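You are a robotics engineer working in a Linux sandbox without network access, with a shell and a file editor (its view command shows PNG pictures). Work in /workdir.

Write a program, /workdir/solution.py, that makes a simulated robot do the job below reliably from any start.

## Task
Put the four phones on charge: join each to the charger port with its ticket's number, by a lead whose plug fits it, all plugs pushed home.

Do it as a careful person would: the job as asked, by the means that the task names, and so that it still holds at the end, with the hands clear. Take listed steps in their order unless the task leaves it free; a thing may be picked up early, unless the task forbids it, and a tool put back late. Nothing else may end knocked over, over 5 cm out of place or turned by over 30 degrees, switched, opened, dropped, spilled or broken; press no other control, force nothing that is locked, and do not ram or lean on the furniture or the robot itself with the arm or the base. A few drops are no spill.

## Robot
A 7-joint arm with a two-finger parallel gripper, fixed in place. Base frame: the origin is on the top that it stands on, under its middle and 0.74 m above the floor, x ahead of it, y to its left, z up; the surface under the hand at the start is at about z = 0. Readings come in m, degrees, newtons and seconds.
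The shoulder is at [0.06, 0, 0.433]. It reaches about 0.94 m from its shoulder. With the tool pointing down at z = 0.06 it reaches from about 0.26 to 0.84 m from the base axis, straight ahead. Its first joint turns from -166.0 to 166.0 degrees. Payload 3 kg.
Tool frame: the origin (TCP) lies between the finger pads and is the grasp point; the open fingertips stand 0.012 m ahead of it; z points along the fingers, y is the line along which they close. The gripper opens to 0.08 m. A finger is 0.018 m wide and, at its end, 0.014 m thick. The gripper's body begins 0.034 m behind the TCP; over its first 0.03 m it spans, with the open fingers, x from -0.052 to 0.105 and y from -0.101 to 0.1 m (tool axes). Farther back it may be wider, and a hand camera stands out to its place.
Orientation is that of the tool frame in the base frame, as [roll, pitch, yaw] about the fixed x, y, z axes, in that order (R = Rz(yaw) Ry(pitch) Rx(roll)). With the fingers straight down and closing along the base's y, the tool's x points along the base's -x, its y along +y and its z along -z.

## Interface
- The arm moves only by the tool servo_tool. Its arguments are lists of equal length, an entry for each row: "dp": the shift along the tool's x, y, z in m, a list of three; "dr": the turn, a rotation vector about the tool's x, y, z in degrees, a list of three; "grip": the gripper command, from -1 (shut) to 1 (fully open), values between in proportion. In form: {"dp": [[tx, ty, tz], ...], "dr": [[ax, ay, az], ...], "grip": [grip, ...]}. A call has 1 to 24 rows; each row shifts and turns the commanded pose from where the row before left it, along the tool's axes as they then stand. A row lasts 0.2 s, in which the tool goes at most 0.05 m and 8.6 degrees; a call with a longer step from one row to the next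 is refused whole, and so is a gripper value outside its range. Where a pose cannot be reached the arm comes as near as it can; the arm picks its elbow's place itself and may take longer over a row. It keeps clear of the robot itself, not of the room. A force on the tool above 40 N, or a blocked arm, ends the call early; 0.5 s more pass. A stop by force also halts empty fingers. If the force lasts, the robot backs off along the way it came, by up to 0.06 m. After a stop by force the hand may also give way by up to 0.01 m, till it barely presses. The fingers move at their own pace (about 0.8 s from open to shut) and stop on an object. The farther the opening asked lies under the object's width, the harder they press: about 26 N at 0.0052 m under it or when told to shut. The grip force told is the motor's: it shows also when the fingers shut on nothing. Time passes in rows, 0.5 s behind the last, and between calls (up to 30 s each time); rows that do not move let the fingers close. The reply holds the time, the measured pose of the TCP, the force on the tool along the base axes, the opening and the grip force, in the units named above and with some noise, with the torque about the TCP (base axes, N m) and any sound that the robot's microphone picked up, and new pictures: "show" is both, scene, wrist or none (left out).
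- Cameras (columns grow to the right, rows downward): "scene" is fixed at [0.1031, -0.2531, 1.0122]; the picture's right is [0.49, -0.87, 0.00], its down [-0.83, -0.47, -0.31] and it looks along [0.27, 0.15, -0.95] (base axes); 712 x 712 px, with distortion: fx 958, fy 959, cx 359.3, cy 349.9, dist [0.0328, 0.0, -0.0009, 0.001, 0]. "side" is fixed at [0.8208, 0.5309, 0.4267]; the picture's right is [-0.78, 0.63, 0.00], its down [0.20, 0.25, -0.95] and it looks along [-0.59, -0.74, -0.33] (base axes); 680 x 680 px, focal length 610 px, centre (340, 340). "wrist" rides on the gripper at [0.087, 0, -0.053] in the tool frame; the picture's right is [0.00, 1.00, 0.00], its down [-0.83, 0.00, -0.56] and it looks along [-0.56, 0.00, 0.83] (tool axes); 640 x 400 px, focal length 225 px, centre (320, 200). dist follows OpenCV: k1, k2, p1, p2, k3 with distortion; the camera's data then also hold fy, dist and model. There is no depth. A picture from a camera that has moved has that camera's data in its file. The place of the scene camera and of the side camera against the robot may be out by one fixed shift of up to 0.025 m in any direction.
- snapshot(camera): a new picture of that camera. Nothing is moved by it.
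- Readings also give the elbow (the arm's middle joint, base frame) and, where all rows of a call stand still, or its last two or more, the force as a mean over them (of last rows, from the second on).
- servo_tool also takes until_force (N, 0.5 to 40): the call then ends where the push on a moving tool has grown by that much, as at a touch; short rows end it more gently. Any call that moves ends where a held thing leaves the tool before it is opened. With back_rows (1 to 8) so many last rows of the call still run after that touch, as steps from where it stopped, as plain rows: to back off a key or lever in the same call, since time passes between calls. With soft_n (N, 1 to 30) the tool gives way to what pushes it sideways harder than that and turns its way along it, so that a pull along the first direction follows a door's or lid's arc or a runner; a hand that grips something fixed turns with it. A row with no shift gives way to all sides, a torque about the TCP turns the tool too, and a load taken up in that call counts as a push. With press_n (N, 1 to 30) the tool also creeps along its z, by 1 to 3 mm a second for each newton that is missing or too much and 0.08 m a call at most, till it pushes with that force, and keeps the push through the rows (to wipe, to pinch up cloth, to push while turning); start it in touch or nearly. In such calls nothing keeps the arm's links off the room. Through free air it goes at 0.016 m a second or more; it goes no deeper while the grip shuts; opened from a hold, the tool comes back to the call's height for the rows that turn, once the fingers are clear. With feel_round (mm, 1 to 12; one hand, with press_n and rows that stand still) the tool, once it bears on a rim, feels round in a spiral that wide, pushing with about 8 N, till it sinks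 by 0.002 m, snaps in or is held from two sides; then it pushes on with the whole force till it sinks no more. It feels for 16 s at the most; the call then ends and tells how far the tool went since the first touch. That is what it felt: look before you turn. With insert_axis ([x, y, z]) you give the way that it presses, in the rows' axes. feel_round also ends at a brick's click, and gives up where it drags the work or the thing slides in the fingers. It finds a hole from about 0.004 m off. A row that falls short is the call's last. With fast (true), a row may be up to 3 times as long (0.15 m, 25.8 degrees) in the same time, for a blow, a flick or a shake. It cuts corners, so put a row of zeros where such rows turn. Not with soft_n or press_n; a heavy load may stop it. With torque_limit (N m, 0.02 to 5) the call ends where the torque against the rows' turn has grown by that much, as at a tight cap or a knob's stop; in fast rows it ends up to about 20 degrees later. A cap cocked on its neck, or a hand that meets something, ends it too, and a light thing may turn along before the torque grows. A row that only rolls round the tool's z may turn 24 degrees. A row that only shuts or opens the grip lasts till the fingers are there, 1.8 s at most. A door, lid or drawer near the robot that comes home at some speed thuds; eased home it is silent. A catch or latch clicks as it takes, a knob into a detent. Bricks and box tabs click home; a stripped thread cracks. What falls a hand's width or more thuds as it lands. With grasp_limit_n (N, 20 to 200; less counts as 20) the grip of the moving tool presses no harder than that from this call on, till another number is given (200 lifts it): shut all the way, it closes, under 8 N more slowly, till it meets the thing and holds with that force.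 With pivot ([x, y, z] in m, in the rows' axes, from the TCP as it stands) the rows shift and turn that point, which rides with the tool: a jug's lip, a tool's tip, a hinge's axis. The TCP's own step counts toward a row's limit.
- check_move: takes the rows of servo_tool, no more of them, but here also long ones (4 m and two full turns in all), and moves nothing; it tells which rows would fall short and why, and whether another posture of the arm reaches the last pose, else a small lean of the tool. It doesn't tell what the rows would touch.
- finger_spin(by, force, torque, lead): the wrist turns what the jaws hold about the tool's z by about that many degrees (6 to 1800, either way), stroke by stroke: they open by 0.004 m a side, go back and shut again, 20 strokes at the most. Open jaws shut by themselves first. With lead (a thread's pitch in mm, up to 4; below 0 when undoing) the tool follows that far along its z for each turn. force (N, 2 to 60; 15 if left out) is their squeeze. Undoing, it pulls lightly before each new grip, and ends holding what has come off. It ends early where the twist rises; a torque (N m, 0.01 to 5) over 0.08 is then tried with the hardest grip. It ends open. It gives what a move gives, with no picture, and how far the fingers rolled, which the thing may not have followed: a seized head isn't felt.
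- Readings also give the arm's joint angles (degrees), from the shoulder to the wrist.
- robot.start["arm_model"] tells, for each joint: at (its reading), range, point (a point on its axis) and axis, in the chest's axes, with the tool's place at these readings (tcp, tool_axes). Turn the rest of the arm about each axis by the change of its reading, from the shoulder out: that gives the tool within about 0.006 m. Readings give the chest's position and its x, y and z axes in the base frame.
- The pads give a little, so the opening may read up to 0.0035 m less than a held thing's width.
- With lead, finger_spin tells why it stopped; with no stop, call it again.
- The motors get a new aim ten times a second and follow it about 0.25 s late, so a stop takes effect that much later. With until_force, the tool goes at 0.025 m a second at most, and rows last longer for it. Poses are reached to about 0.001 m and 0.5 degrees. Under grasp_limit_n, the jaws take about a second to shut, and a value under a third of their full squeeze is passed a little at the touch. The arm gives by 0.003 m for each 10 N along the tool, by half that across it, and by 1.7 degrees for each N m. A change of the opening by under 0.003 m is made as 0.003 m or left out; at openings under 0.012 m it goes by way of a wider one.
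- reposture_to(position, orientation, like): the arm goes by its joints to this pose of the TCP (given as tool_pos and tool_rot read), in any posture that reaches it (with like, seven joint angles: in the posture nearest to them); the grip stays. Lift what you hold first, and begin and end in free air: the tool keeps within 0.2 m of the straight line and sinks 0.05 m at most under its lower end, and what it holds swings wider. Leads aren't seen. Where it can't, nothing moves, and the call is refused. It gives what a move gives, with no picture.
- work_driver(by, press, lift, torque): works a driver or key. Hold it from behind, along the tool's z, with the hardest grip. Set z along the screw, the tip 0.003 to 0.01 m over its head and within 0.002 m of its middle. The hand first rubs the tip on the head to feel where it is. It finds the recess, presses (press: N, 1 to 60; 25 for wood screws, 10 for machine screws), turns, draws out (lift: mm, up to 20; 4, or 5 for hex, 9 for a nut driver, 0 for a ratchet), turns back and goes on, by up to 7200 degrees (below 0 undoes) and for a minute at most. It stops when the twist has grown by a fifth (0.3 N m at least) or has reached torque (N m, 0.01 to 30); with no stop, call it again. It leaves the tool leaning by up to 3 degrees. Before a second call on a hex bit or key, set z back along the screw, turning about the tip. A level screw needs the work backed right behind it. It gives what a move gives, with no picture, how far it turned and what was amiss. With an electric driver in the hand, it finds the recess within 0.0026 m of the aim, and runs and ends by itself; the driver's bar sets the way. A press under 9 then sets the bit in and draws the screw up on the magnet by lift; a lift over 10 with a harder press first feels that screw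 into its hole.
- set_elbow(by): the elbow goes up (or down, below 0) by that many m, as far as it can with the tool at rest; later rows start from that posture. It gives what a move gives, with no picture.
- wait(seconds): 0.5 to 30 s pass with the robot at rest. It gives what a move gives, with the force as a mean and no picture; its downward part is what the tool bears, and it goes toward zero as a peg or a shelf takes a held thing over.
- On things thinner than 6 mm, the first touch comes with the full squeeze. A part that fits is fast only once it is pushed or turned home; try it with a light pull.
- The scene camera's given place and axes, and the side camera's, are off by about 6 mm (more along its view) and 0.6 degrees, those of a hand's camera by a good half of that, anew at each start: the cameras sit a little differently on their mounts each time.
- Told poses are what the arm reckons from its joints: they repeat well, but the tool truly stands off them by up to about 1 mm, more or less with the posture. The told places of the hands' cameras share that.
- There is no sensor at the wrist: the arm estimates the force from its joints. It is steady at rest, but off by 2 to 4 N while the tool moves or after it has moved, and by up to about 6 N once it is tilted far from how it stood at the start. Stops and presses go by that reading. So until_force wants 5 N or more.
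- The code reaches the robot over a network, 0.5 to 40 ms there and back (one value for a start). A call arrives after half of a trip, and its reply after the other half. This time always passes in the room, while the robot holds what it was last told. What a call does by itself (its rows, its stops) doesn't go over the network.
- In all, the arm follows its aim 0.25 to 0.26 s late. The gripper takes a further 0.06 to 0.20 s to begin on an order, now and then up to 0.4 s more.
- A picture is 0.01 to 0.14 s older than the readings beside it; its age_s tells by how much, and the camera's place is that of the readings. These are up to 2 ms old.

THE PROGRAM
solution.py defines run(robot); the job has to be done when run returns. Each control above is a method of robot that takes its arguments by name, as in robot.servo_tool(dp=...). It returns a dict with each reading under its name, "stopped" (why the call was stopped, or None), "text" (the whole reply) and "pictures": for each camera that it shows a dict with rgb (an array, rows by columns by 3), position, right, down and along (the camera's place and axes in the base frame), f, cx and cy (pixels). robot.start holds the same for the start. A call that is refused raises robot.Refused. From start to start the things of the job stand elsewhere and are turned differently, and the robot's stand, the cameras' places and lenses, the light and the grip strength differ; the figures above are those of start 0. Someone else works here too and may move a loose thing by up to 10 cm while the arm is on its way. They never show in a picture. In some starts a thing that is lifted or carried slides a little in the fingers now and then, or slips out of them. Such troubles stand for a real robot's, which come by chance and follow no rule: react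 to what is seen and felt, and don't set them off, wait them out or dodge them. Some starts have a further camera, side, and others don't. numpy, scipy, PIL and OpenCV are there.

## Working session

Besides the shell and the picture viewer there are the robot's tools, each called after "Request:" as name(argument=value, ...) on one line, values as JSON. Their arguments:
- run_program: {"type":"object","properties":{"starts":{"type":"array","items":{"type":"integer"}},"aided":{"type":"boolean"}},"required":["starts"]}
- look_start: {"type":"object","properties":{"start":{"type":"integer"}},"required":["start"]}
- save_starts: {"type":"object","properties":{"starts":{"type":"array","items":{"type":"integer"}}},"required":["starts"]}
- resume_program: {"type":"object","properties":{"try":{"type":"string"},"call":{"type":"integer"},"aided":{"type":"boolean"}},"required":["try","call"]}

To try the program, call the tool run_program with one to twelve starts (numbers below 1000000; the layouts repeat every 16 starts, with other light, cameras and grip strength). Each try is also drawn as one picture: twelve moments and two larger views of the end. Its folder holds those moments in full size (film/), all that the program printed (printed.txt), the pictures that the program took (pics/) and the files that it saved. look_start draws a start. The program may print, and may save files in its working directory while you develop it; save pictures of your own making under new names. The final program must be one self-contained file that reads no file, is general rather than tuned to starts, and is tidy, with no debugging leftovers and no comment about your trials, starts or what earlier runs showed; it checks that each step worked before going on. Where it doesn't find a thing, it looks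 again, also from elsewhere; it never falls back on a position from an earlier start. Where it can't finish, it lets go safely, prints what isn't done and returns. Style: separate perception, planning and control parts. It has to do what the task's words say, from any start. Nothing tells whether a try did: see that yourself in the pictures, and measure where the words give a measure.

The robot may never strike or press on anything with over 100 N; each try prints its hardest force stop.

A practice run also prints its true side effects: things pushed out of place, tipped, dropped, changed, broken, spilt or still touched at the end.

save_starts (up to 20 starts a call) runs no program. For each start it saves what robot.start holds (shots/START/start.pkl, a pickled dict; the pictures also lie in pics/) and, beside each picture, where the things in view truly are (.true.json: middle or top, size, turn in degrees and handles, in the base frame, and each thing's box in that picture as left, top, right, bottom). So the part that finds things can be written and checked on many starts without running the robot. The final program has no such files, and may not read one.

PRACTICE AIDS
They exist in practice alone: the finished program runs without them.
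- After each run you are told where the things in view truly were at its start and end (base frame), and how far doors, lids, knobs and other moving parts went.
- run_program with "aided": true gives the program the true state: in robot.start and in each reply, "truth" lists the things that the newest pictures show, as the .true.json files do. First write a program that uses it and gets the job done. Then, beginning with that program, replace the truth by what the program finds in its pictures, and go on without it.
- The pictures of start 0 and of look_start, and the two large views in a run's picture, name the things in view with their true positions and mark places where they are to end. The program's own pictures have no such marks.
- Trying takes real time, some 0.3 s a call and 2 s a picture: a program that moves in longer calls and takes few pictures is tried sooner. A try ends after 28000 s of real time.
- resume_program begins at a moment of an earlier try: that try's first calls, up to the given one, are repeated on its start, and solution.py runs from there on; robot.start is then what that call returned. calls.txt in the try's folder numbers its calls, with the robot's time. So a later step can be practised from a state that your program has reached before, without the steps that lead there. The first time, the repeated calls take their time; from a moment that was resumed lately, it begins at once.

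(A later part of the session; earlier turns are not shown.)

```bash
cd /workdir && cat src/h_job.py
```

```text
# ======================================================================================
# The job
# ======================================================================================

class GiveUp(Exception):
    """The job can't go on."""


TRAVEL_HEIGHT = 0.105
ROUNDS, PECKS = 3, 8
WIDE_RELEASE = 0.044  # A pinched cord springs up between the fingers, and catches on them unless they part widely.


class Job:
    def __init__(self, robot):
        self.robot, self.arm = robot, Arm(robot)
        self.rack = self.hue = self.ground = None
        self.phones, self.ends = [], []

    @property
    def taken(self):
        return [end.sits_in for end in self.ends if end.sits_in]

    # ---- Getting about and looking

    def route(self, goal):
        """Up, across and down to the goal."""
        here = self.arm.aim
        return [pose.shifted(Z * (TRAVEL_HEIGHT - pose.p[2])) for pose in (here, goal)
                if pose.p[2] < TRAVEL_HEIGHT - 0.005] + [goal]

    def untwist(self):
        """Brings the empty hand up over the middle of the mat, and the arm into its plain posture."""
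        here = self.arm.aim
        if here.p[2] < 0.19:
            self.arm.move(here.shifted(Z * (0.2 - here.p[2])))
        self.arm.untwist(Pose(self.rack((0.04, 0.1, 0.26)), hand_axes(heading_of(-self.rack.R[:, 1]), 10.0)))

    def travel(self, *options):
        """Brings the empty hand to the first of the poses that can be reached; tells whether there was one."""
        for again in (False, True):
            if again or (self.rack and self.arm.is_twisted and self.arm.aim.p[2] > 0.19):
                self.untwist()
            for goal in options:
                if self.arm.can_reach(*self.route(goal)) and self.arm.move(*self.route(goal), rest=1):
                    return True
            if not (self.rack and self.arm.is_twisted):
                break
        return False

    def look_from(self, at, yaw=0.0, lean=34.0):
        """A picture from a place in the rack frame, or from as near to it as the arm gets."""
        self.arm.gap = FULL_OPENING
        pose = self.rack * camera_pose(at, yaw - 90.0, lean)
        inward = unit((0.5, 0.0, 0.3) - pose.p)
        self.travel(*(pose.shifted(inward * back) for back in (0.0, 0.03, 0.06, 0.1, 0.16)))
        return self.arm.look()

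    def look_at_mat(self, x, y, height, end=None):
        view = self.look_from((x, y, height))
        mat = MatView(view, self.rack, self.hue, end and end.colour, [other.colour for other in self.ends])
        self.ground.update(mat)
        return mat

    def plugs_in(self, mat, kinds):
        """The loose plugs in a view: those that aren't seen in line with one in a socket."""
        seated = [socket.seat(self.rack)(-X * back) for socket in self.taken for back in (0.005, 0.017, 0.029, 0.04)]
        shadows = [mat.view.on_level(mat.view.project(point), 0.004) for point in seated]
        return [plug for plug in find_plugs(mat, kinds)
                if all(np.linalg.norm(plug.middle - shadow) > 0.011 for shadow in shadows)]

    # ---- Taking stock

    def find_rack(self):
        pictures = self.robot.start["pictures"]
        views = (View(pictures[name]) for name in ("wrist", "scene", "side") if name in pictures)
        for view in itertools.chain(views, self.wide_views()):
            rack = spot_rack(view)
            if rack is not None:
                self.rack = rack
                rack = spot_rack(self.look_from((0.0, -0.02, 0.26)))
            if rack is not None:
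                self.rack = rack
                return
        raise GiveUp("the charger was not found")

    def wide_views(self):
        for azimuth in (0, 35, -35, 70, -70):
            if self.travel(camera_pose(turn(Z, azimuth) @ (0.42, 0.0, 0.45), azimuth + 180.0, 34.0)):
                yield self.arm.look()
                yield View(self.robot.snapshot(camera="scene")["pictures"]["scene"])

    def read_rack(self):
        """Measures the rack and the camera's mount, and returns the phones' sockets and their ports."""
        views, sides = [self.arm.look()], {}
        for shift in (0.0, 0.025, -0.02):
            views.append(self.look_from((0.1 + shift, -0.04, 0.2 + shift), -60.0, 25.0))
            views.append(self.look_from((-0.04 - shift, -0.04, 0.2 + shift), 30.0, 25.0))
            for side in (-1, 1):
                sides[side] = self.socket_view(side * 0.157, shift)
                views.append(sides[side])
            self.rack, self.arm.mount, count, error = fit_rack(views, self.rack)
            numbers = match_tickets(views, self.rack)
            sockets = [read_socket(sides[np.sign(x)], self.rack, x) for x, _ in CRADLES]
            if count >= 14 and error < 0.2 and numbers is not None and all(sockets):
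                phones = [Socket(f"the phone with ticket {number + 1}", kind, np.array([x, 0.0, SOCKET_Z]))
                          for number, (kind, x) in zip(numbers, sockets)]
                return phones, [Socket(f"port {number + 1}", WIDE, np.array([PORT_X[number], 0.0, PORT_Z]))
                                for number in numbers]
        raise GiveUp("the tickets or the sockets could not be read")

    def socket_view(self, x, shift=0.0):
        return self.look_from((np.clip(x, -0.11, 0.14), 0.1 + shift, 0.17 + abs(shift)), 0.0, 52.0)

    def roll_for(self, socket):
        """The least roll of the hand with which it gets to a socket."""
        if any(self.can_serve(socket, body_grip(lean)) for lean in (8, 20, 32)):
            return 0.0
        away = -np.sign(self.rack.R[0, 0])
        return next((away * roll for roll in (22, 28, 32, 35) if self.can_serve(socket, tail_grip(away * roll))), away * 38)

    def can_serve(self, socket, grip):
        """Whether the hand, standing at grip in a plug's frame, can push that plug into the socket."""
        return self.arm.can_reach(*self.route((socket.seat(self.rack) * grip).shifted(-X * 0.002)))

    def find_leads(self):
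        views = [self.look_from((x, 0.1, 0.26)) for x in (0.17, -0.1)]
        self.hue, self.ground = mat_hue(views, self.rack), Ground(self.rack)
        mats, plugs, ends = [MatView(view, self.rack, self.hue) for view in views], [], None
        further = (self.look_at_mat(x, y, 0.22) for y in (0.07, 0.19) for x in (-0.17, 0.04, 0.25))
        for count, mat in enumerate(itertools.chain(mats, further)):
            self.ground.update(mat)
            plugs += self.plugs_in(mat, KINDS)
            ends = sort_into_leads(plugs, [phone.kind for phone in self.phones])
            if count and ends and all(end.seen and end.other.seen for end in ends):
                break
        if not ends:
            raise GiveUp("a fitting lead was not found for every phone")
        return ends

    def find(self, end):
        """A fresh close view of a loose plug: the view and the plug, or two Nones."""
        places = [(x, y, 0.24) for y in (0.09, 0.2) for x in (-0.15, 0.04, 0.22)]
        if end.seen:
            last = self.rack.inverse()(end.seen.middle)
            places.sort(key=lambda place: np.hypot(place[0] - last[0], place[1] - last[1]))
            places.insert(0, (last[0], last[1] + 0.01, 0.19))
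        for _ in range(9):
            if not places:
                break
            x, y, height = places.pop(0)
            mat = self.look_at_mat(x, y, height, end)
            plugs = self.plugs_in(mat, end.kinds())
            if end.other.is_lying:
                end.other.seen = self.spot(end.other, plugs) or end.other.seen
            if plug := self.spot(end, plugs):
                end.seen, found = plug, self.rack.inverse()(plug.middle)
                if height < 0.2 and np.hypot(found[0] - x, found[1] + 0.01 - y) < 0.035:
                    return mat, plug
                places.insert(0, (found[0], found[1] + 0.01, 0.19))
        return None, None

    def spot(self, end, plugs):
        """Of the plugs in a view, the one that is most likely this end, lying flat or on its edge."""
        colours = [other.colour for other in self.ends]
        plugs = [plug for plug in plugs
                 if min(colours, key=lambda colour: np.linalg.norm(colour - plug.colour)) is end.colour
                 and plug.kind.name == end.kind.name and (plug.kind is end.kind or plug.quality > 0.82)]
        return max(plugs, key=lambda plug: plug.quality + 0.1 * (plug.kind is end.kind), default=None)

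    def survey(self):
        """Looks where the loose plugs lie now, since a cord that is moved sweeps others along."""
        loose = [end for end in self.ends if not end.sits_in]
        if len(loose) > 1:
            along = [end.place(self.rack)[0] for end in loose]
            mat = self.look_at_mat((min(along) + max(along)) / 2, 0.12, 0.26)
            plugs = [plug for plug in self.plugs_in(mat, KINDS) if plug.quality > 0.7]
            for end in loose:
                end.seen = self.spot(end, plugs) or end.seen

    def follow_cord(self, end, pose):
        """Moves the camera along a cord from a plug's pose; yields each view, the cord so far and its stretch."""
        cord, station = cord_stub(pose), 6
        while station - 3 < len(cord):
            x, y, _ = self.rack.inverse()(cord[min(station, len(cord) - 1)])
            mat = self.look_at_mat(x, y, 0.19, end)
            cord = trace_cord(mat, cord[:max(station - 6, 2)], end.colour)
            yield mat, cord, (station - 6, station + 6)
            station += 12

    def review(self):
        """Looks at the plugs that should be home, and marks those that are not; tells whether all were."""
        doubted = [end for end in self.ends if end.sits_in and not end.doubted]
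        for aside, out in ((0.0, 0.02), (0.03, 0.01), (-0.03, 0.03)):
            view = None
            for end in sorted(doubted, key=lambda end: end.sits_in.place[0]):
                x = end.sits_in.place[0]
                if view is None or x > station + 0.055:
                    station = x + 0.04
                    view = self.look_from((station + aside, out, 0.2))
                mat = MatView(view, self.rack, self.hue, end.colour, [other.colour for other in self.ends])
                if is_home(mat, end.kind, end.sits_in.seat(self.rack)):
                    doubted.remove(end)
        for end in doubted:
            end.doubted = True
        return not doubted

    # ---- Taking up and laying down

    def touch_mat(self, hand):
        """Lowers the hand from above this pose till the fingertips touch; gives the height of the touch over it."""
        self.arm.move(hand.shifted(Z * 0.0065), step=0.015)
        self.arm.push(-Z * 0.013, 5.5, step=0.0007)
        return self.arm.pose.p[2] - hand.p[2]

    def take(self, end, grip, clearance):
        """Closes the fingers just over the mat; gives how far over it if they hold something, else None.

        Fingers that come to stand on a cord can still take a plug, but only to move it.
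        """
        self.arm.gap = grip.opening
        if self.arm.move(*self.route(grip.hand.shifted(Z * 0.03))):
            level = self.touch_mat(grip.hand)
            if level > 0.0024:
                grip.width = 0.0
            if level < (0.0045 if grip.held else 0.0024):
                self.arm.shift(Z * clearance)
                self.arm.set_fingers(0.0)
                if grip.span[0] < self.arm.opening < grip.span[1]:
                    end.misses.clear()
                    return self.arm.pose.p[2] - grip.hand.p[2] - level
        end.misses.append(grip.hand.p)
        self.let_go(grip.opening)
        return None

    def first_in_reach(self, grips):
        return next((grip for grip in grips if self.arm.can_reach(*self.route(grip.hand))), None)

    def let_go(self, opening, way=Z):
        """Opens the fingers a little and rises so high that a cord caught on them slides off."""
        self.arm.set_fingers(opening)
        clear = self.arm.aim.shifted(way * 0.025)
        for height, outward in ((0.21, 0.0), (0.21, 0.06), (0.12, 0.06)):
            top = clear.shifted(Z * (height - clear.p[2]) + X * outward)
            if self.arm.can_reach(clear, top):
                self.arm.move(clear, top, step=0.03)
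                return
        self.arm.move(clear)

    def holds(self, width):
        return self.arm.opening > EMPTY and abs(self.arm.opening - width) < 0.002

    def pick(self, end, grip):
        """Takes a plug off the mat; gives its pose in the tool frame, or None."""
        clearance = self.take(end, grip, TOUCH_GAP if grip.width > 0.006 else 0.0005)
        if clearance is None:
            return None
        hand = self.arm.aim
        plug = hand * grip.held
        self.ground.forget(plug([(x, 0, 0) for x in np.arange(-0.045, 0.011, 0.011)]), 0.012)
        self.arm.move(hand.shifted(Z * 0.01), hand.shifted(Z * 0.04 - plug.R[:, 0] * 0.015), step=0.012)
        if self.arm.opening < EMPTY:
            end.misses.append(grip.hand.p)
            self.let_go(grip.opening)
            return None
        return grip.held.shifted(-hand.R.T @ Z * clearance)

    def lay_down(self, end, held):
        """Lays the plug in the fingers on a clear part of the mat, pointing more toward the rack."""
        here = self.arm.aim
        heading = heading_of((here * held).R[:, 0])
        swing = np.clip(wrap(heading_of(-self.rack.R[:, 1]) - heading), -80, 80)
        facing, lean = heading_of(np.cross(Z, here.R[:, 1])), np.degrees(np.arcsin(here.R[2, 0]))
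        behind = (here * held)(-X * BODY_LENGTH / 2) - here.p
        height = max(here.p[2], 0.06)
        up = here.shifted(Z * (height - here.p[2]) + self.rack.R[:, 1] * max(0.06 - self.rack.inverse()(here.p)[1], 0))
        for spot, share in itertools.product(self.ground.free_spots(end, here.p), (1.0, 0.5, 0.0)):
            hand = hand_on_mat(spot - turn(Z, swing * share) @ behind, facing + swing * share, lean)
            over = hand.shifted(Z * (height - hand.p[2]) - turn(Z, heading + swing * share)[:, 0] * 0.015)
            if (abs(wrist_turn(hand)) < WRIST_RANGE and has_room(hand, 0.026, self.rack, self.taken)
                    and self.arm.can_reach(up, over, hand)):
                self.arm.move(up, over, step=0.025)
                self.touch_mat(hand.shifted(Z * 0.002))
                break
        else:
            self.arm.move(up)
            self.arm.push(-Z * height, 5.5, step=0.001)
        end.seen, end.wipes = Plug(end.kind, self.arm.pose * held), 0
        self.let_go(self.arm.opening + 0.01)

    def flatten(self, end, plug):
        """Wipes across a tilted plug with shut fingers till it lies flat; tells whether the hand got there.

        Its twisted cord may let it stay flat only one way round, so the two ways are tried in turn.
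        """
        across = plug.pose.R[:, 1] * (-1) ** len(end.wiped_at)
        hands = (hand_on_mat(plug.middle - across * 0.007, heading_of(plug.pose.R[:, 0]) + skew, 0.0)
                 .shifted(Z * end.kind.thickness) for skew in (0, -30, 30, 180, -60, 60))
        for hand in hands:
            path = [hand.shifted(Z * 0.02), hand, hand.shifted(across * 0.036)]
            if (abs(wrist_turn(hand)) < WRIST_RANGE and all(has_room(pose, 0.0, self.rack, self.taken) for pose in path)
                    and self.arm.can_reach(*self.route(path[0]), *path[1:])):
                break
        else:
            return False
        self.arm.gap = 0.0
        self.arm.move(*self.route(path[0]), hand.shifted(Z * 0.013))
        self.arm.push(-Z * 0.016, 5.5, step=0.001)
        for _ in range(6):
            if self.arm.pose.p[2] < hand.p[2] + 0.0009:
                break
            self.arm.shift(across * 0.006, step=0.002, press_n=5.0)
            self.arm.aim = self.arm.pose
        end.may_be_tilted, end.wipes = False, end.wipes + 1
        end.wiped_at.append(plug.middle)
        end.seen = Plug(end.kind, plug.pose.shifted((self.arm.pose.p - hand.p) * (0.5, 0.5, 0.0)))
        self.let_go(0.0)
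        return True

    def find_pinch(self, end, plug, stations):
        """The cord of a loose plug, as far as it was followed, and the best pinch on it."""
        for mat, cord, stretch in itertools.islice(self.follow_cord(end, plug.pose), stations):
            grips = cord_grips(mat, cord, stretch, self.taken, end.most_clutter())
            if grip := self.first_in_reach(end.untried(grips)[:12]):
                return cord, grip
        return None, None

    def tow(self, end, plug, stations, length=CORD_LENGTH):
        """Draws a plug that can't be taken as it lies to a better place by its cord, which is that long.

        Tells whether there was a place to pinch within so many views along the cord.
        """
        cord, grip = self.find_pinch(end, plug, stations)
        if grip is None or self.take(end, grip, 0.0005) is None:
            return grip is not None
        chain = np.vstack([plug.middle, cord[:grip.along + 1]]) * (1, 1, 0) + Z * 0.002
        self.ground.forget(cord[:grip.along + 8], 0.006)
        self.ground.forget(np.linspace(chain[1], 2 * chain[0] - chain[1], 5), 0.012)
        ahead = unit(cord[grip.along - 2] - cord[grip.along])
        askew = wrap(heading_of(-self.rack.R[:, 1]) - heading_of(ahead))
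        swing = np.clip(askew - np.clip(askew, -30, 30), -70, 70) * stiffness(chain)
        start, opening = self.arm.aim, 0.016
        raised = start.shifted(Z * 0.03 - ahead * 0.015)
        for spot, lying in self.ground.tows(end, chain, swing, length - grip.along * CORD_STEP - 0.06):
            hand = Pose(np.array([spot[0], spot[1], start.p[2] + 0.003]), turn(Z, swing) @ start.R)
            path = [raised, hand.shifted(Z * 0.025 + unit(lying - spot) * 0.02), hand]
            if (has_room(hand, WIDE_RELEASE, self.rack, self.taken) and abs(wrist_turn(hand)) < WRIST_RANGE
                    and self.arm.can_reach(*path)):
                if self.arm.move(*path[:2], hand.shifted(Z * 0.003), step=0.002, until_force=6.5):
                    end.seen = Plug(end.kind, level_pose(lying, heading_of(lying - spot)))
                else:
                    end.misses.append(grip.hand.p)
                opening = WIDE_RELEASE
                break
        self.let_go(opening)
        return True

    def tow_unseen(self, end):
        """Follows the cord of a plug that isn't in sight from its other end, and draws out what lies where it stops."""
        start = end.other.sits_in.seat(self.rack) if end.other.sits_in else getattr(self.find(end.other)[1], "pose", None)
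        if start:
            *_, (_, cord, _) = self.follow_cord(end, start)
            if len(cord) > 24:
                tail = level_pose(cord[-4], heading_of(cord[-2] - cord[-6]))
                self.tow(end, Plug(end.kind, tail * level_pose(X * TAIL_LENGTH, 0.0)), 4, len(cord) * CORD_STEP)

    def uncover(self, end, mat, plug):
        """Gets a plug into the open, by its own cord or by moving the lead that is in the way; tells if it tried."""
        if self.tow(end, plug, 1):
            return True
        if other := end_in_the_way(mat, plug, end, self.ends):
            self.park(other)
        return other is not None

    # ---- Plugging

    def carry(self, held, socket):
        """Brings the plug in the fingers to a place in front of a socket; gives two views of it, or None."""
        gate = socket.seat(self.rack).nudged([-0.05, 0, 0, 0, 0, 0]) * held.inverse()
        here, out = self.arm.aim, self.rack.R[:, 1]
        low = min(hand(HAND_POINTS)[:, 2].min() - hand.p[2] for hand in (here, gate))
        height = max(0.062, 0.055 - low)
        away = out * max(0.07 - self.rack.inverse()(here.p)[1], 0.0)
        for aside, rise in ((0.0, 0.0), (0.07, 0.0), (0.07, 0.05)):
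            up, over = (hand.shifted(Z * (height + rise - hand.p[2])) for hand in (here, gate))
            path = [up, up.shifted(away + X * aside), over.shifted(out * 0.012)]
            if self.arm.can_reach(*path, over, gate):
                views = [self.arm.look() for legs in (path, [over.shifted(-out * 0.012)])
                         if self.arm.move(*legs, step=0.025, swing=6.0, rest=1)]
                return views if len(views) == 2 else None
        return None

    def plan_search(self, end, held, socket, views):
        """The search for a socket; None if the plug is rolled in the fingers more than the hand can make up for."""
        def is_free(roll):
            hand = socket.seat(self.rack).nudged([0, 0, 0, -np.radians(roll), 0, 0]) * held.inverse()
            return has_room(hand, self.arm.opening, self.rack, self.taken, 0.001) and self.arm.can_reach(hand)

        if end.kind is ROUND:
            return SocketSearch([0.0], 0.0)
        # What lies behind the tip can feign a roll in one of the views, but hardly in both.
        seen = min((held_roll(view, end.kind, held) for view in views), key=abs)
        seen *= abs(seen) > 2.5
        rolls = [roll for roll in seen + np.arange(-12, 13, 4) if roll == 0 or is_free(roll)]
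        return SocketSearch(rolls, seen) if any(abs(roll - seen) < 9 for roll in rolls) else None

    def plug_in(self, end, held, socket, search):
        """Feels for the socket with light pecks; tells whether the plug went home.

        The first peck of each round is on the face beside the socket, to learn how deep that lies.
        """
        arm, seat, width, length = self.arm, socket.seat(self.rack), self.arm.opening, end.kind.tip_length
        inward, beside = seat.R[:, 0], 0.0034

        def tip():
            return (seat.inverse() * arm.pose * held)(X * length)

        def hand_at(depth, aside, up):
            return seat.nudged([depth - length, aside, up, -np.radians(search.roll), 0, 0]) * held.inverse()

        arm.heard("snap")
        path = [hand_at(-0.012, beside, tip()[2]), hand_at(-0.012, beside, 0.0), hand_at(-0.007, beside, 0.0)]
        for peck in range(ROUNDS * PECKS):
            if not arm.move(*path, step=0.012) or not self.holds(width):
                break
            if not arm.push(inward * (length + 0.018), 8.0, step=0.0015) or not self.holds(width):
                break
            touch = tip()
            if peck % PECKS == 0:
                faces = [touch[0]]
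            elif touch[0] < np.median(faces) + 0.0009:
                faces.append(touch[0])
                search.missed(touch[1:])
            elif self.push_home(inward, lambda: tip()[0] - np.median(faces) - length):
                socket.place[0] = self.rack.inverse()((arm.pose * held).p)[0]
                return True
            else:
                search.stalled(tip()[1:])
            clear, (aside, up) = np.median(faces) - 0.003, search.best()
            aside += beside * ((peck + 1) % PECKS == 0)
            path = [arm.aim.shifted(inward * (clear - tip()[0])), hand_at(clear, aside, up)]
        arm.shift(-inward * (tip()[0] + 0.025), step=0.01)
        return False

    def push_home(self, inward, depth):
        """Pushes till the plug has snapped in and is home; depth() is below zero while it isn't."""
        snapped = False
        for force in (17.0, 20.0, 23.0):
            before = depth()
            self.arm.push(inward * (force / 2000 + 0.003 - before), force)
            just_snapped = self.arm.heard("snap")
            snapped = snapped or just_snapped
            is_stuck = depth() - before < 0.0005 and not just_snapped
            if (snapped and depth() > -0.0005) or is_stuck or self.arm.opening < EMPTY:
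                break
        return snapped and depth() > -0.0012

    def deliver(self, end, held, socket):
        """Carries the plug in the fingers to a socket and plugs it in, or else lays it down again.

        A plug that is lost at the socket may have stayed in it.
        """
        width = self.arm.opening
        views = self.carry(held, socket)
        search = views and self.holds(width) and self.plan_search(end, held, socket, views)
        if search and self.plug_in(end, held, socket, search):
            end.sits_in = socket
            self.let_go(max(width, 0.009) + 0.005, unit(-self.arm.aim.R[:, 2] + self.rack.R[:, 1] * 0.05))
        elif self.arm.opening > EMPTY:
            end.may_be_tilted = end.kind is not ROUND
            self.lay_down(end, held)
        else:
            end.seen = Plug(end.kind, self.arm.pose * held)
            end.sits_in, end.doubted = (socket, True) if search else (None, False)
            self.let_go(0.02)

    def draw_out(self, end):
        """Takes a plug out of a socket by its strain relief, with the hand rolled as its own socket needs it.

        Gives the plug's pose in the tool frame, or None. A doubted plug that isn't felt there is loose,
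        and one that stands out so far that the fingers meet its body is laid down.
        """
        seat = end.sits_in.seat(self.rack)
        hand = seat * tail_grip(end.socket.roll)
        self.arm.gap = 0.028 if end.doubted else 0.02
        if not self.travel(hand.shifted(-hand.R[:, 2] * 0.025)):
            return None
        if self.arm.move(hand, step=0.005, until_force=9.0):
            self.arm.set_fingers(0.0)
        held = self.arm.pose.inverse() * seat if not self.arm.gap and self.arm.opening > 0.003 else None
        if held:
            self.arm.move(hand.shifted(-seat.R[:, 0] * 0.03), step=0.004)
            self.arm.heard("pop")
        else:
            self.let_go(0.02, -hand.R[:, 2])
        if held or end.doubted:
            end.seen, end.sits_in = Plug(end.kind, seat.shifted(-seat.R[:, 0] * 0.05)), None
        end.doubted = end.sits_in is not None
        if held and self.arm.opening > 0.0065:
            return self.lay_down(end, held)
        return held

    def bring_on(self, end, socket):
        """Takes a loose plug to a socket if it can be gripped well enough, and else moves it to where it can."""
        mat, plug = self.find(end)
        if plug is None:
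            return self.tow_unseen(end)
        if (upper := end_on_top(mat, plug, end, self.ends)) and not upper.lies_on_top:
            upper.lies_on_top = True
            return
        if (end.may_be_tilted or plug.kind is not end.kind) and end.wipes < 2 and self.flatten(end, plug):
            return
        grips = end.untried(plug_grips(mat, plug, self.taken, end.most_clutter()))
        grip = self.first_in_reach(grip for grip in grips[:20]
                                   if not grip.width or self.can_serve(socket, grip.held.inverse()))
        if (grip is None or len(end.misses) % 2) and self.uncover(end, mat, plug):
            return
        if grip is None:
            self.tow(end, plug, 4)
        elif held := self.pick(end, grip):
            if grip.width and plug.kind is end.kind and self.holds(grip.width - 0.0006):
                self.deliver(end, held, socket)
            else:
                end.may_be_tilted = bool(grip.width) and end.kind is not ROUND
                self.lay_down(end, held)

    def park(self, end):
        """Moves a loose plug out of the way of the cords to come."""
        end.parkings += 1
        mat, plug = self.find(end)
        if plug:
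            grip = self.first_in_reach(plug_grips(mat, plug, self.taken, end.most_clutter())[:20])
            if grip is None:
                self.uncover(end, mat, plug)
            elif held := self.pick(end, grip):
                self.lay_down(end, held)

    def advance(self, end):
        """Does the next thing that brings a plug nearer to its socket."""
        blocker = next((other for other in self.ends if other is not end and other.sits_in in end.needs()), None)
        covered = next((other for other, threat in end.threats(self.ends, self.rack).items()
                        if threat > 0.4 and other.parkings < 2), None)
        if blocker:
            if held := self.draw_out(blocker):
                self.lay_down(blocker, held)
        elif end.sits_in:
            if held := self.draw_out(end):
                self.deliver(end, held, end.socket)
        elif covered:
            self.park(covered)
        else:
            self.bring_on(end, end.socket.helper or end.socket)

    def do(self):
        self.find_rack()
        self.phones, ports = self.read_rack()
        leads = self.find_leads()
        for phone in self.phones:
            phone.roll = self.roll_for(phone)
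        for phone in self.phones:
            if phone.roll:
                plan_help(phone, self.phones, self.rack)
        self.ends = self.ground.ends = share_out(leads, self.phones, ports, self.rack)
        self.work()

    def work(self):
        """Goes on till all plugs are seen to be home, or the others have had all their turns."""
        while True:
            end = next_end(self.ends, self.rack)
            if end is None and self.review():
                return
            if end:
                end.turns += 1
                self.advance(end)
            if end and end.done:
                self.survey()
            if self.arm.heard("pop"):
                self.review()

    def stand_clear(self):
        self.arm.set_fingers(max(self.arm.gap, 0.022))
        self.arm.shift(Z * max(0.2 - self.arm.aim.p[2], 0.01))


def run(robot):
    job = Job(robot)
    try:
        job.do()
    except (GiveUp, robot.Refused) as reason:
        print(f"Stopped: {reason}.")
    job.stand_clear()
    undone = [end.socket.name for end in job.ends if not end.done]
    if undone or not job.ends:
        print("Not done: no plug is home in " + (", ".join(undone) or "any socket") + ".")
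    else:
        print("All four phones are joined to their ports.")
```

```bash
cd /workdir && cat src/e_plan.py
```

```text
# ======================================================================================
# Planning: which plug goes where, and in which order
# ======================================================================================

TURNS = 20
NEAR_CORD = 0.032


@dataclass(eq=False)
class Socket:
    """A charger port or a phone's socket.

    roll is what the hand needs to get there past the robot's plate. A plug can be gripped that way
    only while a helper socket holds it. in_the_way lists the sockets whose plugs the rolled hand would hit.
    """
    name: str
    kind: Kind
    place: np.ndarray
    roll: float = 0.0
    helper: "Socket" = None
    in_the_way: tuple = ()

    def seat(self, rack):
        """The pose of a plug that is home in it."""
        return rack * level_pose(self.place, -90.0)

    @property
    def box(self):
        """The room that a plug in it takes, in the rack frame."""
        return self.place - (0.008, 0.0, 0.012), self.place + (0.008, 0.045, 0.005)


@dataclass(eq=False)
class End:
    """One plug of a lead: where it was last seen, where it belongs and where it sits."""
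    colour: np.ndarray
    kind: Kind
    seen: Plug = None
    other: "End" = None
    socket: Socket = None
    sits_in: Socket = None
    doubted: bool = False
    turns: int = 0
    parkings: int = 0
    lies_on_top: bool = False
    may_be_tilted: bool = False
    wipes: int = 0
    wiped_at: list = field(default_factory=list)
    misses: list = field(default_factory=list)

    @property
    def done(self):
        return self.sits_in is self.socket and not self.doubted

    @property
    def is_lying(self):
        """Whether it is loose, at a known place."""
        return bool(self.seen) and not self.sits_in

    def kinds(self):
        """What a loose plug of this lead may look like."""
        kinds = [self.kind] + [self.other.kind] * (self.other.sits_in is None)
        return kinds + [self.kind.on_edge()] * (self.kind is not ROUND)

    def needs(self):
        """The sockets besides its own that no other plug may sit in till this one is home."""
        return [socket for socket in (*self.socket.in_the_way, self.sits_in or self.socket.helper)
                if socket not in (None, self.socket)]

    def most_clutter(self):
        """How much may lie in the fingers' way, in square centimetres: more, the longer it takes."""
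        return 0.2 * 1.16 ** self.turns

    def untried(self, grips):
        return [grip for grip in grips if all(np.linalg.norm(grip.hand.p - miss) > 0.007 for miss in self.misses)]

    def pose(self, rack):
        """Where it is, as far as that is known."""
        return self.seen.pose if self.is_lying else (self.sits_in or self.socket).seat(rack)

    def place(self, rack):
        """The middle of its body, in the rack frame."""
        return rack.inverse()(self.pose(rack)(-X * BODY_LENGTH / 2))

    def coming_cord(self, rack, both=False):
        """The curve of as much of the cord as will lie anew once this plug, or both, are home."""
        if both or self.other.sits_in:
            return bow(self.socket.seat(rack), self.other.socket.seat(rack), 0.2, 1.0)
        return bow(self.socket.seat(rack), self.other.pose(rack), 0.0, 0.5)[:40]

    def threats(self, ends, rack):
        """For each other loose plug, from 0 to 1, how surely the coming cord will cover it."""
        cord, threats = self.coming_cord(rack), {}
        for end in ends:
            if end.is_lying and end is not self:
                gap = distance_to(cord[:20] if end is self.other else cord, end.seen.pose([-X * 0.008, -X * 0.025]))
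                threats[end] = max(1 - gap.min() / NEAR_CORD, 0.0)
        return threats


def bow(first, last, sag, firmness):
    """The curve of a cord between two plugs.

    It leaves them along their axes, turned toward each other by sag; firmness is how well the last holds it.
    """
    start, stop = first(-X * TAIL_LENGTH), last(-X * TAIL_LENGTH)
    share, reach = np.linspace(0, 1, 61)[:, None], np.linspace(0, 0.4, 81)[:, None, None]
    bows = ((1 - share) ** 3 * start + share ** 3 * stop
            + 3 * share * (1 - share) ** 2 * (start - reach * first.R[:, 0] + sag * (stop - start))
            + 3 * share ** 2 * (1 - share) * (stop - firmness * reach * last.R[:, 0] - sag * (stop - start)))
    lengths = np.linalg.norm(np.diff(bows, axis=1), axis=2).sum(1)
    return bows[np.argmin(np.abs(lengths - CORD_LENGTH))]


def distance_to(curve, points):
    """How far points are from a curve, seen from above."""
    return np.linalg.norm((points[:, None] - curve)[..., :2], axis=2).min(1)


def sort_into_leads(plugs, kinds):
    """The phone ends of the leads, one for each of the kinds, from sightings; None if a lead is missing."""
    plugs, groups = distinct(plugs), []
    for plug in (plug for plug in plugs if plug.quality > 0.78):
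        group = min(groups, key=lambda group: np.linalg.norm(group[0].colour - plug.colour), default=None)
        if group is None or np.linalg.norm(group[0].colour - plug.colour) > SAME_COLOUR:
            groups.append([plug])
        elif len(group) == 1 and (group[0].kind is WIDE) != (plug.kind is WIDE):
            group.append(plug)
    groups = sorted(groups, key=lambda group: -sum(plug.quality for plug in group))[:len(kinds)]
    if len(groups) < len(kinds):
        return None
    ends = []
    clash = [[any(plug.kind not in (WIDE, kind) for plug in group) for kind in kinds] for group in groups]
    for row, column in zip(*linear_sum_assignment(clash)):
        if clash[row][column]:
            return None
        colour = np.mean([plug.colour for plug in groups[row]], 0)
        alike = groups[row] + [plug for plug in plugs if np.linalg.norm(plug.colour - colour) < 0.6 * SAME_COLOUR]
        small, wide = (End(colour, kind, next((plug for plug in alike if plug.kind is kind), None))
                       for kind in (kinds[column], WIDE))
        small.other, wide.other = wide, small
        ends.append(small)
    return ends


def plan_help(phone, phones, rack):
    """Picks the helper for a phone that needs a rolled hand: a socket of the same kind, in easy reach."""
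    phone.helper = next((other for other in phones if other.kind is phone.kind and not other.roll), None)
    palm = rack.inverse()((phone.seat(rack) * tail_grip(phone.roll))(HAND_POINTS))
    phone.in_the_way = tuple(other for other in phones if other is not phone and gap_to(palm, other.box) < 0.005)


def share_out(ends, phones, ports, rack):
    """Gives each lead a phone that it fits and that phone's port, and returns all plugs in working order."""
    def along(end):
        return rack.inverse()((end.seen or end.other.seen).middle)[0]

    def cost(end, phone, port):
        crossed = (along(end) - along(end.other)) * (phone.place[0] - port.place[0]) < 0
        return 100 * (end.kind is not phone.kind) + 0.1 * crossed + (along(end) - phone.place[0]) ** 2

    costs = [[cost(end, phone, port) for phone, port in zip(phones, ports)] for end in ends]
    for row, column in zip(*linear_sum_assignment(costs)):
        ends[row].socket, ends[row].other.socket = phones[column], ports[column]
    ends = sorted(ends, key=lambda end: (bool(end.socket.roll), abs(along(end.other) - end.other.socket.place[0])))
    return [each for end in ends for each in (end.other, end)]


def next_end(ends, rack):
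    """The plug to work on, of those that are not home and not in another's way.

    A wide plug goes before its other end, as it is the harder one to take once its cord is twisted; a
    round one always waits for it, since it would lock a twist in. Stubborn ones wait. Of the rest it
    is the first whose cord will cover the least, and rather the upper of two that cross.
    """
    def rank(end):
        covers = sum(threat * (6 if other.kind is WIDE else 3) for other, threat in end.threats(ends, rack).items())
        is_second = end.kind is not WIDE and end.other in todo
        return (end.sits_in is None, is_second and end.kind is ROUND, end.turns // 8, is_second,
                round(covers) - 2 * end.lies_on_top)

    todo = [end for end in ends if not end.done and end.turns < TURNS + 3 * bool(end.sits_in)]
    needed = [socket for end in ends if end in todo or (end.sits_in and not end.done) for socket in end.needs()]
    return min((end for end in todo if end.socket not in needed), default=None, key=rank)


class SocketSearch:
    """How likely a socket is at each offset (aside, up) from where the tip expects it, and the plug at each roll."""

    def __init__(self, rolls, likeliest):
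        self.offsets = plane_grid(np.zeros(2), X[:2], Y[:2], (0.004, 0.005), 0.0002)
        self.chance = sum(share * np.exp(-0.5 * np.sum((self.offsets / spread) ** 2, -1)) / np.prod(spread)
                          for share, spread in ((0.8, (0.0006, 0.0008)), (0.2, (0.0012, 0.002))))
        self.rolls = {roll: 1 / (25 + (roll - likeliest) ** 2) for roll in rolls}

    @property
    def roll(self):
        return max(self.rolls, key=self.rolls.get)

    def best(self):
        catch = ndimage.gaussian_filter(self.chance, 3)
        return self.offsets[np.unravel_index(catch.argmax(), catch.shape)]

    def nearness(self, offset):
        return expit((0.0008 - np.linalg.norm(self.offsets - offset, axis=-1)) / 0.00015)

    def missed(self, offset):
        self.chance *= 1 - 0.85 * self.nearness(offset)

    def stalled(self, offset):
        """The tip went into the socket's mouth and no farther, which is mostly because the plug is rolled."""
        self.chance *= 0.5 + 0.5 * self.nearness(offset)
        self.rolls[self.roll] *= 0.15


# ======================================================================================
# Planning: room for the hand, grips, and places on the mat
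# ======================================================================================

def box_points(low, high, spacing=0.017):
    axes = [np.linspace(a, b, max(2, int(np.ceil((b - a) / spacing)) + 1)) for a, b in zip(low, high)]
    return np.array(list(itertools.product(*axes)))


HAND_POINTS = np.vstack([box_points((-0.018, -0.101, -0.09), (0.018, 0.101, -0.034)),
                         box_points((-0.052, -0.02, -0.07), (-0.02, 0.02, -0.034)),
                         box_points((0.07, -0.016, -0.07), (0.105, 0.016, -0.038))])
FINGER_POINTS = np.array([(x, share * np.interp(z, (-0.034, 0.012), (0.025, 0.014)), z) for x in (-0.009, 0.0, 0.009)
                          for share in (0.0, 0.5, 1.0) for z in np.linspace(-0.034, 0.012, 10)])
ROBOT_PLATE = ((-0.3, -0.13, 0.06), (0.14, 0.21, 0.1))
TOUCH_GAP = 0.001
EMPTY = 0.0011


def gap_to(points, box):
    return np.linalg.norm(np.maximum(np.maximum(box[0] - points, points - box[1]), 0), axis=1).min()


def has_room(hand, opening, rack, taken, margin=0.003):
    """Whether the hand stands clear of the robot's plate, the mat, the rack and the plugs in it."""
    body = hand(HAND_POINTS)
    finger = FINGER_POINTS + Y * opening / 2
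    points = rack.inverse()(np.vstack([body, hand(finger), hand(finger * (1, -1, 1))]))
    return (gap_to(body, ROBOT_PLATE) > 0.007 and body[:, 2].min() > 0.011
            and all(gap_to(points, box) > margin for box in (*RACK_BOXES, *(socket.box for socket in taken))))


def hand_on_mat(point, heading, lean):
    """The hand with its fingertips just on the mat, on both sides of a point at the height of a plug's axis."""
    axes, tilt = hand_axes(heading, lean), np.radians(lean)
    drop = 0.012 * np.cos(tilt) + 0.009 * abs(np.sin(tilt))
    return Pose(np.array([point[0], point[1], 0.004]) - axes[:, 2] * (drop - 0.004) / np.cos(tilt), axes)


@dataclass
class Grip:
    """A way to take hold of something on the mat.

    span is the least and most that the fingers read when they have got it. held is a plug's pose in
    the tool frame, and width what they read when they hold it well enough to plug it in (0 for a grip
    that can only move it). along counts the points of a cord.
    """
    hand: Pose
    opening: float
    span: tuple
    cost: float
    held: Pose = None
    width: float = 0.0
    along: int = 0


def clutter(mat, hand, opening, own, width, reach):
    """The area, in square centimetres, of other cords and plugs that the fingers would land on or enclose.

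    What is to be gripped runs along the x of own, is that wide, and counts for reach to either side
    of the fingers' middle. Cords may hang above the mat.
    """
    view, areas = mat.view, []
    for height in (0.003, 0.018):
        middle = hand.p + hand.R[:, 2] * (height - hand.p[2]) / hand.R[2, 2]
        points = plane_grid(middle, np.cross(Z, hand.R[:, 1]), hand.R[:, 1], (reach, opening / 2 + 0.015), 0.001)
        is_own = np.abs(own.inverse()(view.on_level(view.project(points), 0.003))[..., 1]) < width / 2 + 0.002
        blocked = (view.sample(points, mat.cover) > 0.6) & (~is_own | (view.sample(points, mat.foreign) > 0.5))
        areas.append(np.where(view.shows(points), blocked, 0.1).sum() / 100)
    return max(areas)


def plug_grips(mat, plug, taken, most_clutter):
    """Grips on a lying plug, the best first: on its body or strain relief to plug it in, elsewhere to move it."""
    rack, kind, grips = mat.rack, plug.kind, []
    leans_on_rack = gap_to(rack.inverse()(plug.pose([X * kind.tip_length])), RACK_BOXES[0]) < 0.003
    places = ((-0.0143, 0.006, kind.width, 0.0), (-0.0325, 0.003, 0.0052, 2.5), (-0.004, 0.006, 0.0, 6.0),
              (-0.023, 0.003, 0.0, 6.0), (0.008, EMPTY, 0.0, 6.5))
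    # Leaning fingers have a raised corner: it passes over the strain relief, and askew it rides up on the body.
    stances = [(skew, lean) for lean, most in ((8, 42), (20, 14), (32, 0)) for skew in range(-most, most + 1, 14)]
    for (ahead, least, width, cost), (skew, lean), flip in itertools.product(places, stances, (0, 180)):
        if ahead < -0.03 and lean > 8:
            continue
        heading, ahead = heading_of(plug.pose.R[:, 0]) + skew, ahead + (lean - 8) * (-0.00009 if flip else 0.00009)
        lying = level_pose(plug.pose(X * ahead), heading) * level_pose(-X * ahead, 0.0)
        hand = hand_on_mat(plug.pose(X * ahead), heading + flip, lean)
        breadth = 0.006 if ahead < -0.03 else kind.width
        opening = breadth + 0.007 + BODY_LENGTH * abs(np.sin(np.radians(skew)))
        if flip or leans_on_rack or abs(skew) > (28 if width == kind.width else 14):
            width, cost = 0.0, max(cost, 6.0) + flip / 120
        area = clutter(mat, hand, opening, plug.pose, breadth, 0.011)
        if area < most_clutter and abs(wrist_turn(hand)) < WRIST_RANGE and has_room(hand, opening, rack, taken):
            cost += lean / 20 + abs(skew) / 14 + 8 * area
            span = least, max(kind.width, kind.thickness) + 0.004
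            grips.append(Grip(hand, opening, span, cost, hand.inverse() * lying, width))
    return sorted(grips, key=lambda grip: grip.cost)


def cord_grips(mat, cord, stretch, taken, most_clutter):
    """Pinches of a stretch of a traced cord; the best, near its first point, first."""
    rack, grips = mat.rack, []
    for along in range(max(stretch[0], 2), min(stretch[1], len(cord) - 2), 2):
        run = level_pose(cord[along], heading_of(cord[along - 2] - cord[along + 2]))
        for skew, flip, lean in itertools.product((0, -22, 22, -42, 42), (0, 180), (6, 25, -12)):
            hand = hand_on_mat(run.p, heading_of(run.R[:, 0]) + skew + flip, lean)
            opening = 0.014 + 0.02 * abs(np.tan(np.radians(skew)))
            area = clutter(mat, hand, opening, run, 0.0055, 0.016)
            if area < most_clutter and abs(wrist_turn(hand)) < WRIST_RANGE and has_room(hand, opening, rack, taken):
                cost = along / 10 + abs(skew) / 22 + abs(lean - 6) / 20 + flip / 180 + 8 * area
                grips.append(Grip(hand, opening, (EMPTY, 0.0075), cost, along=along))
    return sorted(grips, key=lambda grip: grip.cost)


def end_on_top(mat, plug, end, ends):
    """A loose end of another lead that lies across this plug's cord, and would be dragged along; or None."""
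    cord = trace_cord(mat, cord_stub(plug.pose)[:2], end.colour)[:26]
    points = np.linspace(cord[:-1], cord[1:], 6).reshape(-1, 3)
    colours = colour_of(mat.view.sample(points, mat.tint))
    for other in ends:
        if other.is_lying and other not in (end, end.other):
            x, y, _ = other.seen.pose.inverse()(points).T
            likeness = np.linalg.norm(colours - end.colour, axis=1) - np.linalg.norm(colours - other.colour, axis=1)
            if np.sum((-0.14 < x) & (x < 0) & (np.abs(y) < 0.004 - 0.08 * x) & (likeness > 0.5)) > 1:
                return other
    return None


def end_in_the_way(mat, plug, end, ends):
    """The nearest loose end, still to be parked, of the lead that lies in the way of a grip on the plug; or None."""
    def way_to(other):
        return np.linalg.norm(other.pose(mat.rack)(-X * BODY_LENGTH) - plug.middle)

    movable = [other for other in ends if other.is_lying and other.parkings < 2]
    if end.other in movable and way_to(end.other) < 0.035:
        return end.other
    colours = [other.colour for other in ends
               if other.colour is not end.colour and way_to(other) + way_to(other.other) < CORD_LENGTH + 0.03]
    around = plug.pose(plane_grid(-X * 0.014, X, Y, (0.02, 0.025), 0.0005))
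    is_foreign = (mat.view.sample(around, mat.foreign) > 0.5) & (mat.view.sample(around, mat.cover) > 0.6)
    cores = colour_of(mat.view.sample(around, mat.tint))[ndimage.binary_erosion(is_foreign, iterations=3)]
    if len(cores) < 20 or not colours:
        return None
    colour = min(colours, key=lambda colour: np.median(np.linalg.norm(cores - colour, axis=1)))
    return min((other for other in movable if other.colour is colour), default=None, key=way_to)


def body_grip(lean):
    """The hand's pose, in a plug's frame, for holding it by its body, a little nearer the tip than need be."""
    return hand_on_mat(-X * 0.01, 0.0, lean).shifted(-Z * 0.004)


def tail_grip(roll):
    """The rolled hand's pose, in a plug's frame, for holding it by its round strain relief."""
    axes = hand_axes(0.0, 10.0, roll)
    return Pose(-X * (TAIL_LENGTH - 0.0015) - axes[:, 2] * 0.0065, axes)


class Ground:
    """What lies where on the mat in front of the rack, as last seen; what wasn't seen counts as covered."""

    STEP = 0.002

    def __init__(self, rack):
        self.rack, self.ends = rack, []
        self.grid = plane_grid(np.array([0.02, 0.16, 0.002]), X, Y, (0.4, 0.16), self.STEP)
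        self.covered = np.ones(self.grid.shape[:2], bool)

    def update(self, mat):
        points = self.rack(self.grid)
        seen = mat.view.shows(points)
        self.covered[seen] = mat.view.sample(points, cv2.blur(mat.cover, (3, 3)))[seen] > 0.6

    def forget(self, points, radius):
        """Counts the mat around these points as clear, since what lies there is about to move."""
        for point in self.rack.inverse()(points):
            self.covered &= np.linalg.norm((self.grid - point)[..., :2], axis=-1) > radius

    def crowding(self, points):
        """0 where the fingers would come down clear of everything, rising to 1 on top of something."""
        clearance = ndimage.distance_transform_edt(~self.covered) * self.STEP
        cells = (self.rack.inverse()(points) - self.grid[0, 0]) / self.STEP
        return np.clip(1 - ndimage.map_coordinates(clearance, cells.T[1::-1], order=1) / 0.038, 0, 1)

    def awkwardness(self, points):
        """How far places are outside the part of the mat where the hand can take a plug from any side."""
        x, y, _ = self.rack.inverse()(points).T
        return np.max([0 * x, 0.06 - y, y - 0.24, x - 0.3, 0.285 - points[:, 0]], 0)

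    def wrong_side(self, points, end):
        """How far places are on that side of a lead's other end where its cord would twist or loop."""
        side = np.sign(end.socket.place[0] - end.other.socket.place[0])
        border = max(side * end.other.place(self.rack)[0], side * end.other.socket.place[0])
        return np.maximum(border + 0.04 - side * self.rack.inverse()(points)[:, 0], 0)

    def badness(self, points, end):
        """How poor places are for a loose plug, now and when the other leads are home."""
        x, y, _ = self.rack.inverse()(points).T
        astray = np.hypot(x - end.socket.place[0], y - 0.09)
        crowding = self.crowding(points)
        for rival in self.ends:
            if not rival.done and rival is not end:
                own = rival is end.other
                cord = rival.coming_cord(self.rack, rival.kind is not WIDE and not own)[:20 if own else None]
                crowding = np.maximum(crowding, 1 - distance_to(cord, points) / 0.045)
        return 4 * crowding + 60 * self.awkwardness(points) + 25 * self.wrong_side(points, end) + 4 * astray

    def spots(self, end, slack):
        """Places on the mat, within slack of the lead's other end if that is fast."""
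        spots = self.rack(self.grid[::4, ::4].reshape(-1, 3))
        within = np.linalg.norm(spots - self.rack(end.other.place(self.rack)), axis=1) < slack
        return spots[(within | (end.other.sits_in is None)) & (self.awkwardness(spots) < 0.04)]

    def covering(self, spot, end):
        """How closely the cord of a plug that is laid at spot would pass the loose plugs of other leads."""
        cord = bow(end.other.pose(self.rack), level_pose(spot, heading_of(-self.rack.R[:, 1])), 0.0, 0.5)
        loose = [other.seen.middle for other in self.ends if other.is_lying and other not in (end, end.other)]
        return np.max(1 - distance_to(cord, np.reshape(loose, (-1, 3))) / 0.07, initial=0.0)

    def free_spots(self, end, now):
        """Places at which to lay a plug, near where it is now or was taken up; the best first.

        Those where it wouldn't lie flat before are poorer.
        """
        spots = self.spots(end, CORD_LENGTH - 0.11)
        ways = distance_to(np.array([now, end.seen.middle]), spots)
        cost = self.badness(spots, end) + 5 * ways + 40 * np.maximum(ways - 0.13, 0)
        for place in end.wiped_at:
            cost += 1.5 * np.maximum(1 - np.linalg.norm(spots - place, axis=1) / 0.09, 0)
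        return spots[sorted(np.argsort(cost)[:300], key=lambda k: cost[k] + 2 * self.covering(spots[k], end))[:60:6]]

    def tows(self, end, chain, swing, slack):
        """Places to bring the chain's last point to, each with where its first will lie; the best first.

        A short chain keeps its shape and turns by swing; a long one trails.
        """
        spots = self.spots(end, slack)
        ways = np.linalg.norm(spots - chain[-1], axis=1)
        spots, ways = (each[(ways > 0.025) & (ways < 0.16)] for each in (spots, ways))
        stiff = stiffness(chain)
        lying = stiff * (spots + turn(Z, swing) @ (chain[0] - chain[-1])) + (1 - stiff) * trail(chain, spots)
        cost = self.badness(lying, end) + 2 * self.crowding(spots) + 15 * self.wrong_side(spots, end) + 12 * ways
        return [(spots[k], lying[k]) for k in np.argsort(cost)[:200:5]]


def stiffness(chain):
    """1 for a piece of cord so short that it keeps its shape, falling to 0 for one so long that it trails."""
    return np.clip((24 - len(chain)) / 12, 0, 1)


def trail(chain, goals):
    """Where a chain's first point ends when its last is drawn straight to each of the goals."""
    chains, links = np.repeat(chain[None], len(goals), 0), np.linalg.norm(np.diff(chain, axis=0), axis=1)
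    for share in np.linspace(0, 1, 30):
        chains[:, -1] = chain[-1] + (goals - chain[-1]) * share
        for k in range(len(chain) - 2, -1, -1):
            link = chains[:, k] - chains[:, k + 1]
            length = np.linalg.norm(link, axis=1, keepdims=True) + 1e-9
            chains[:, k] = chains[:, k + 1] + link * np.minimum(links[k] / length, 1)
    return chains[:, 0]
```

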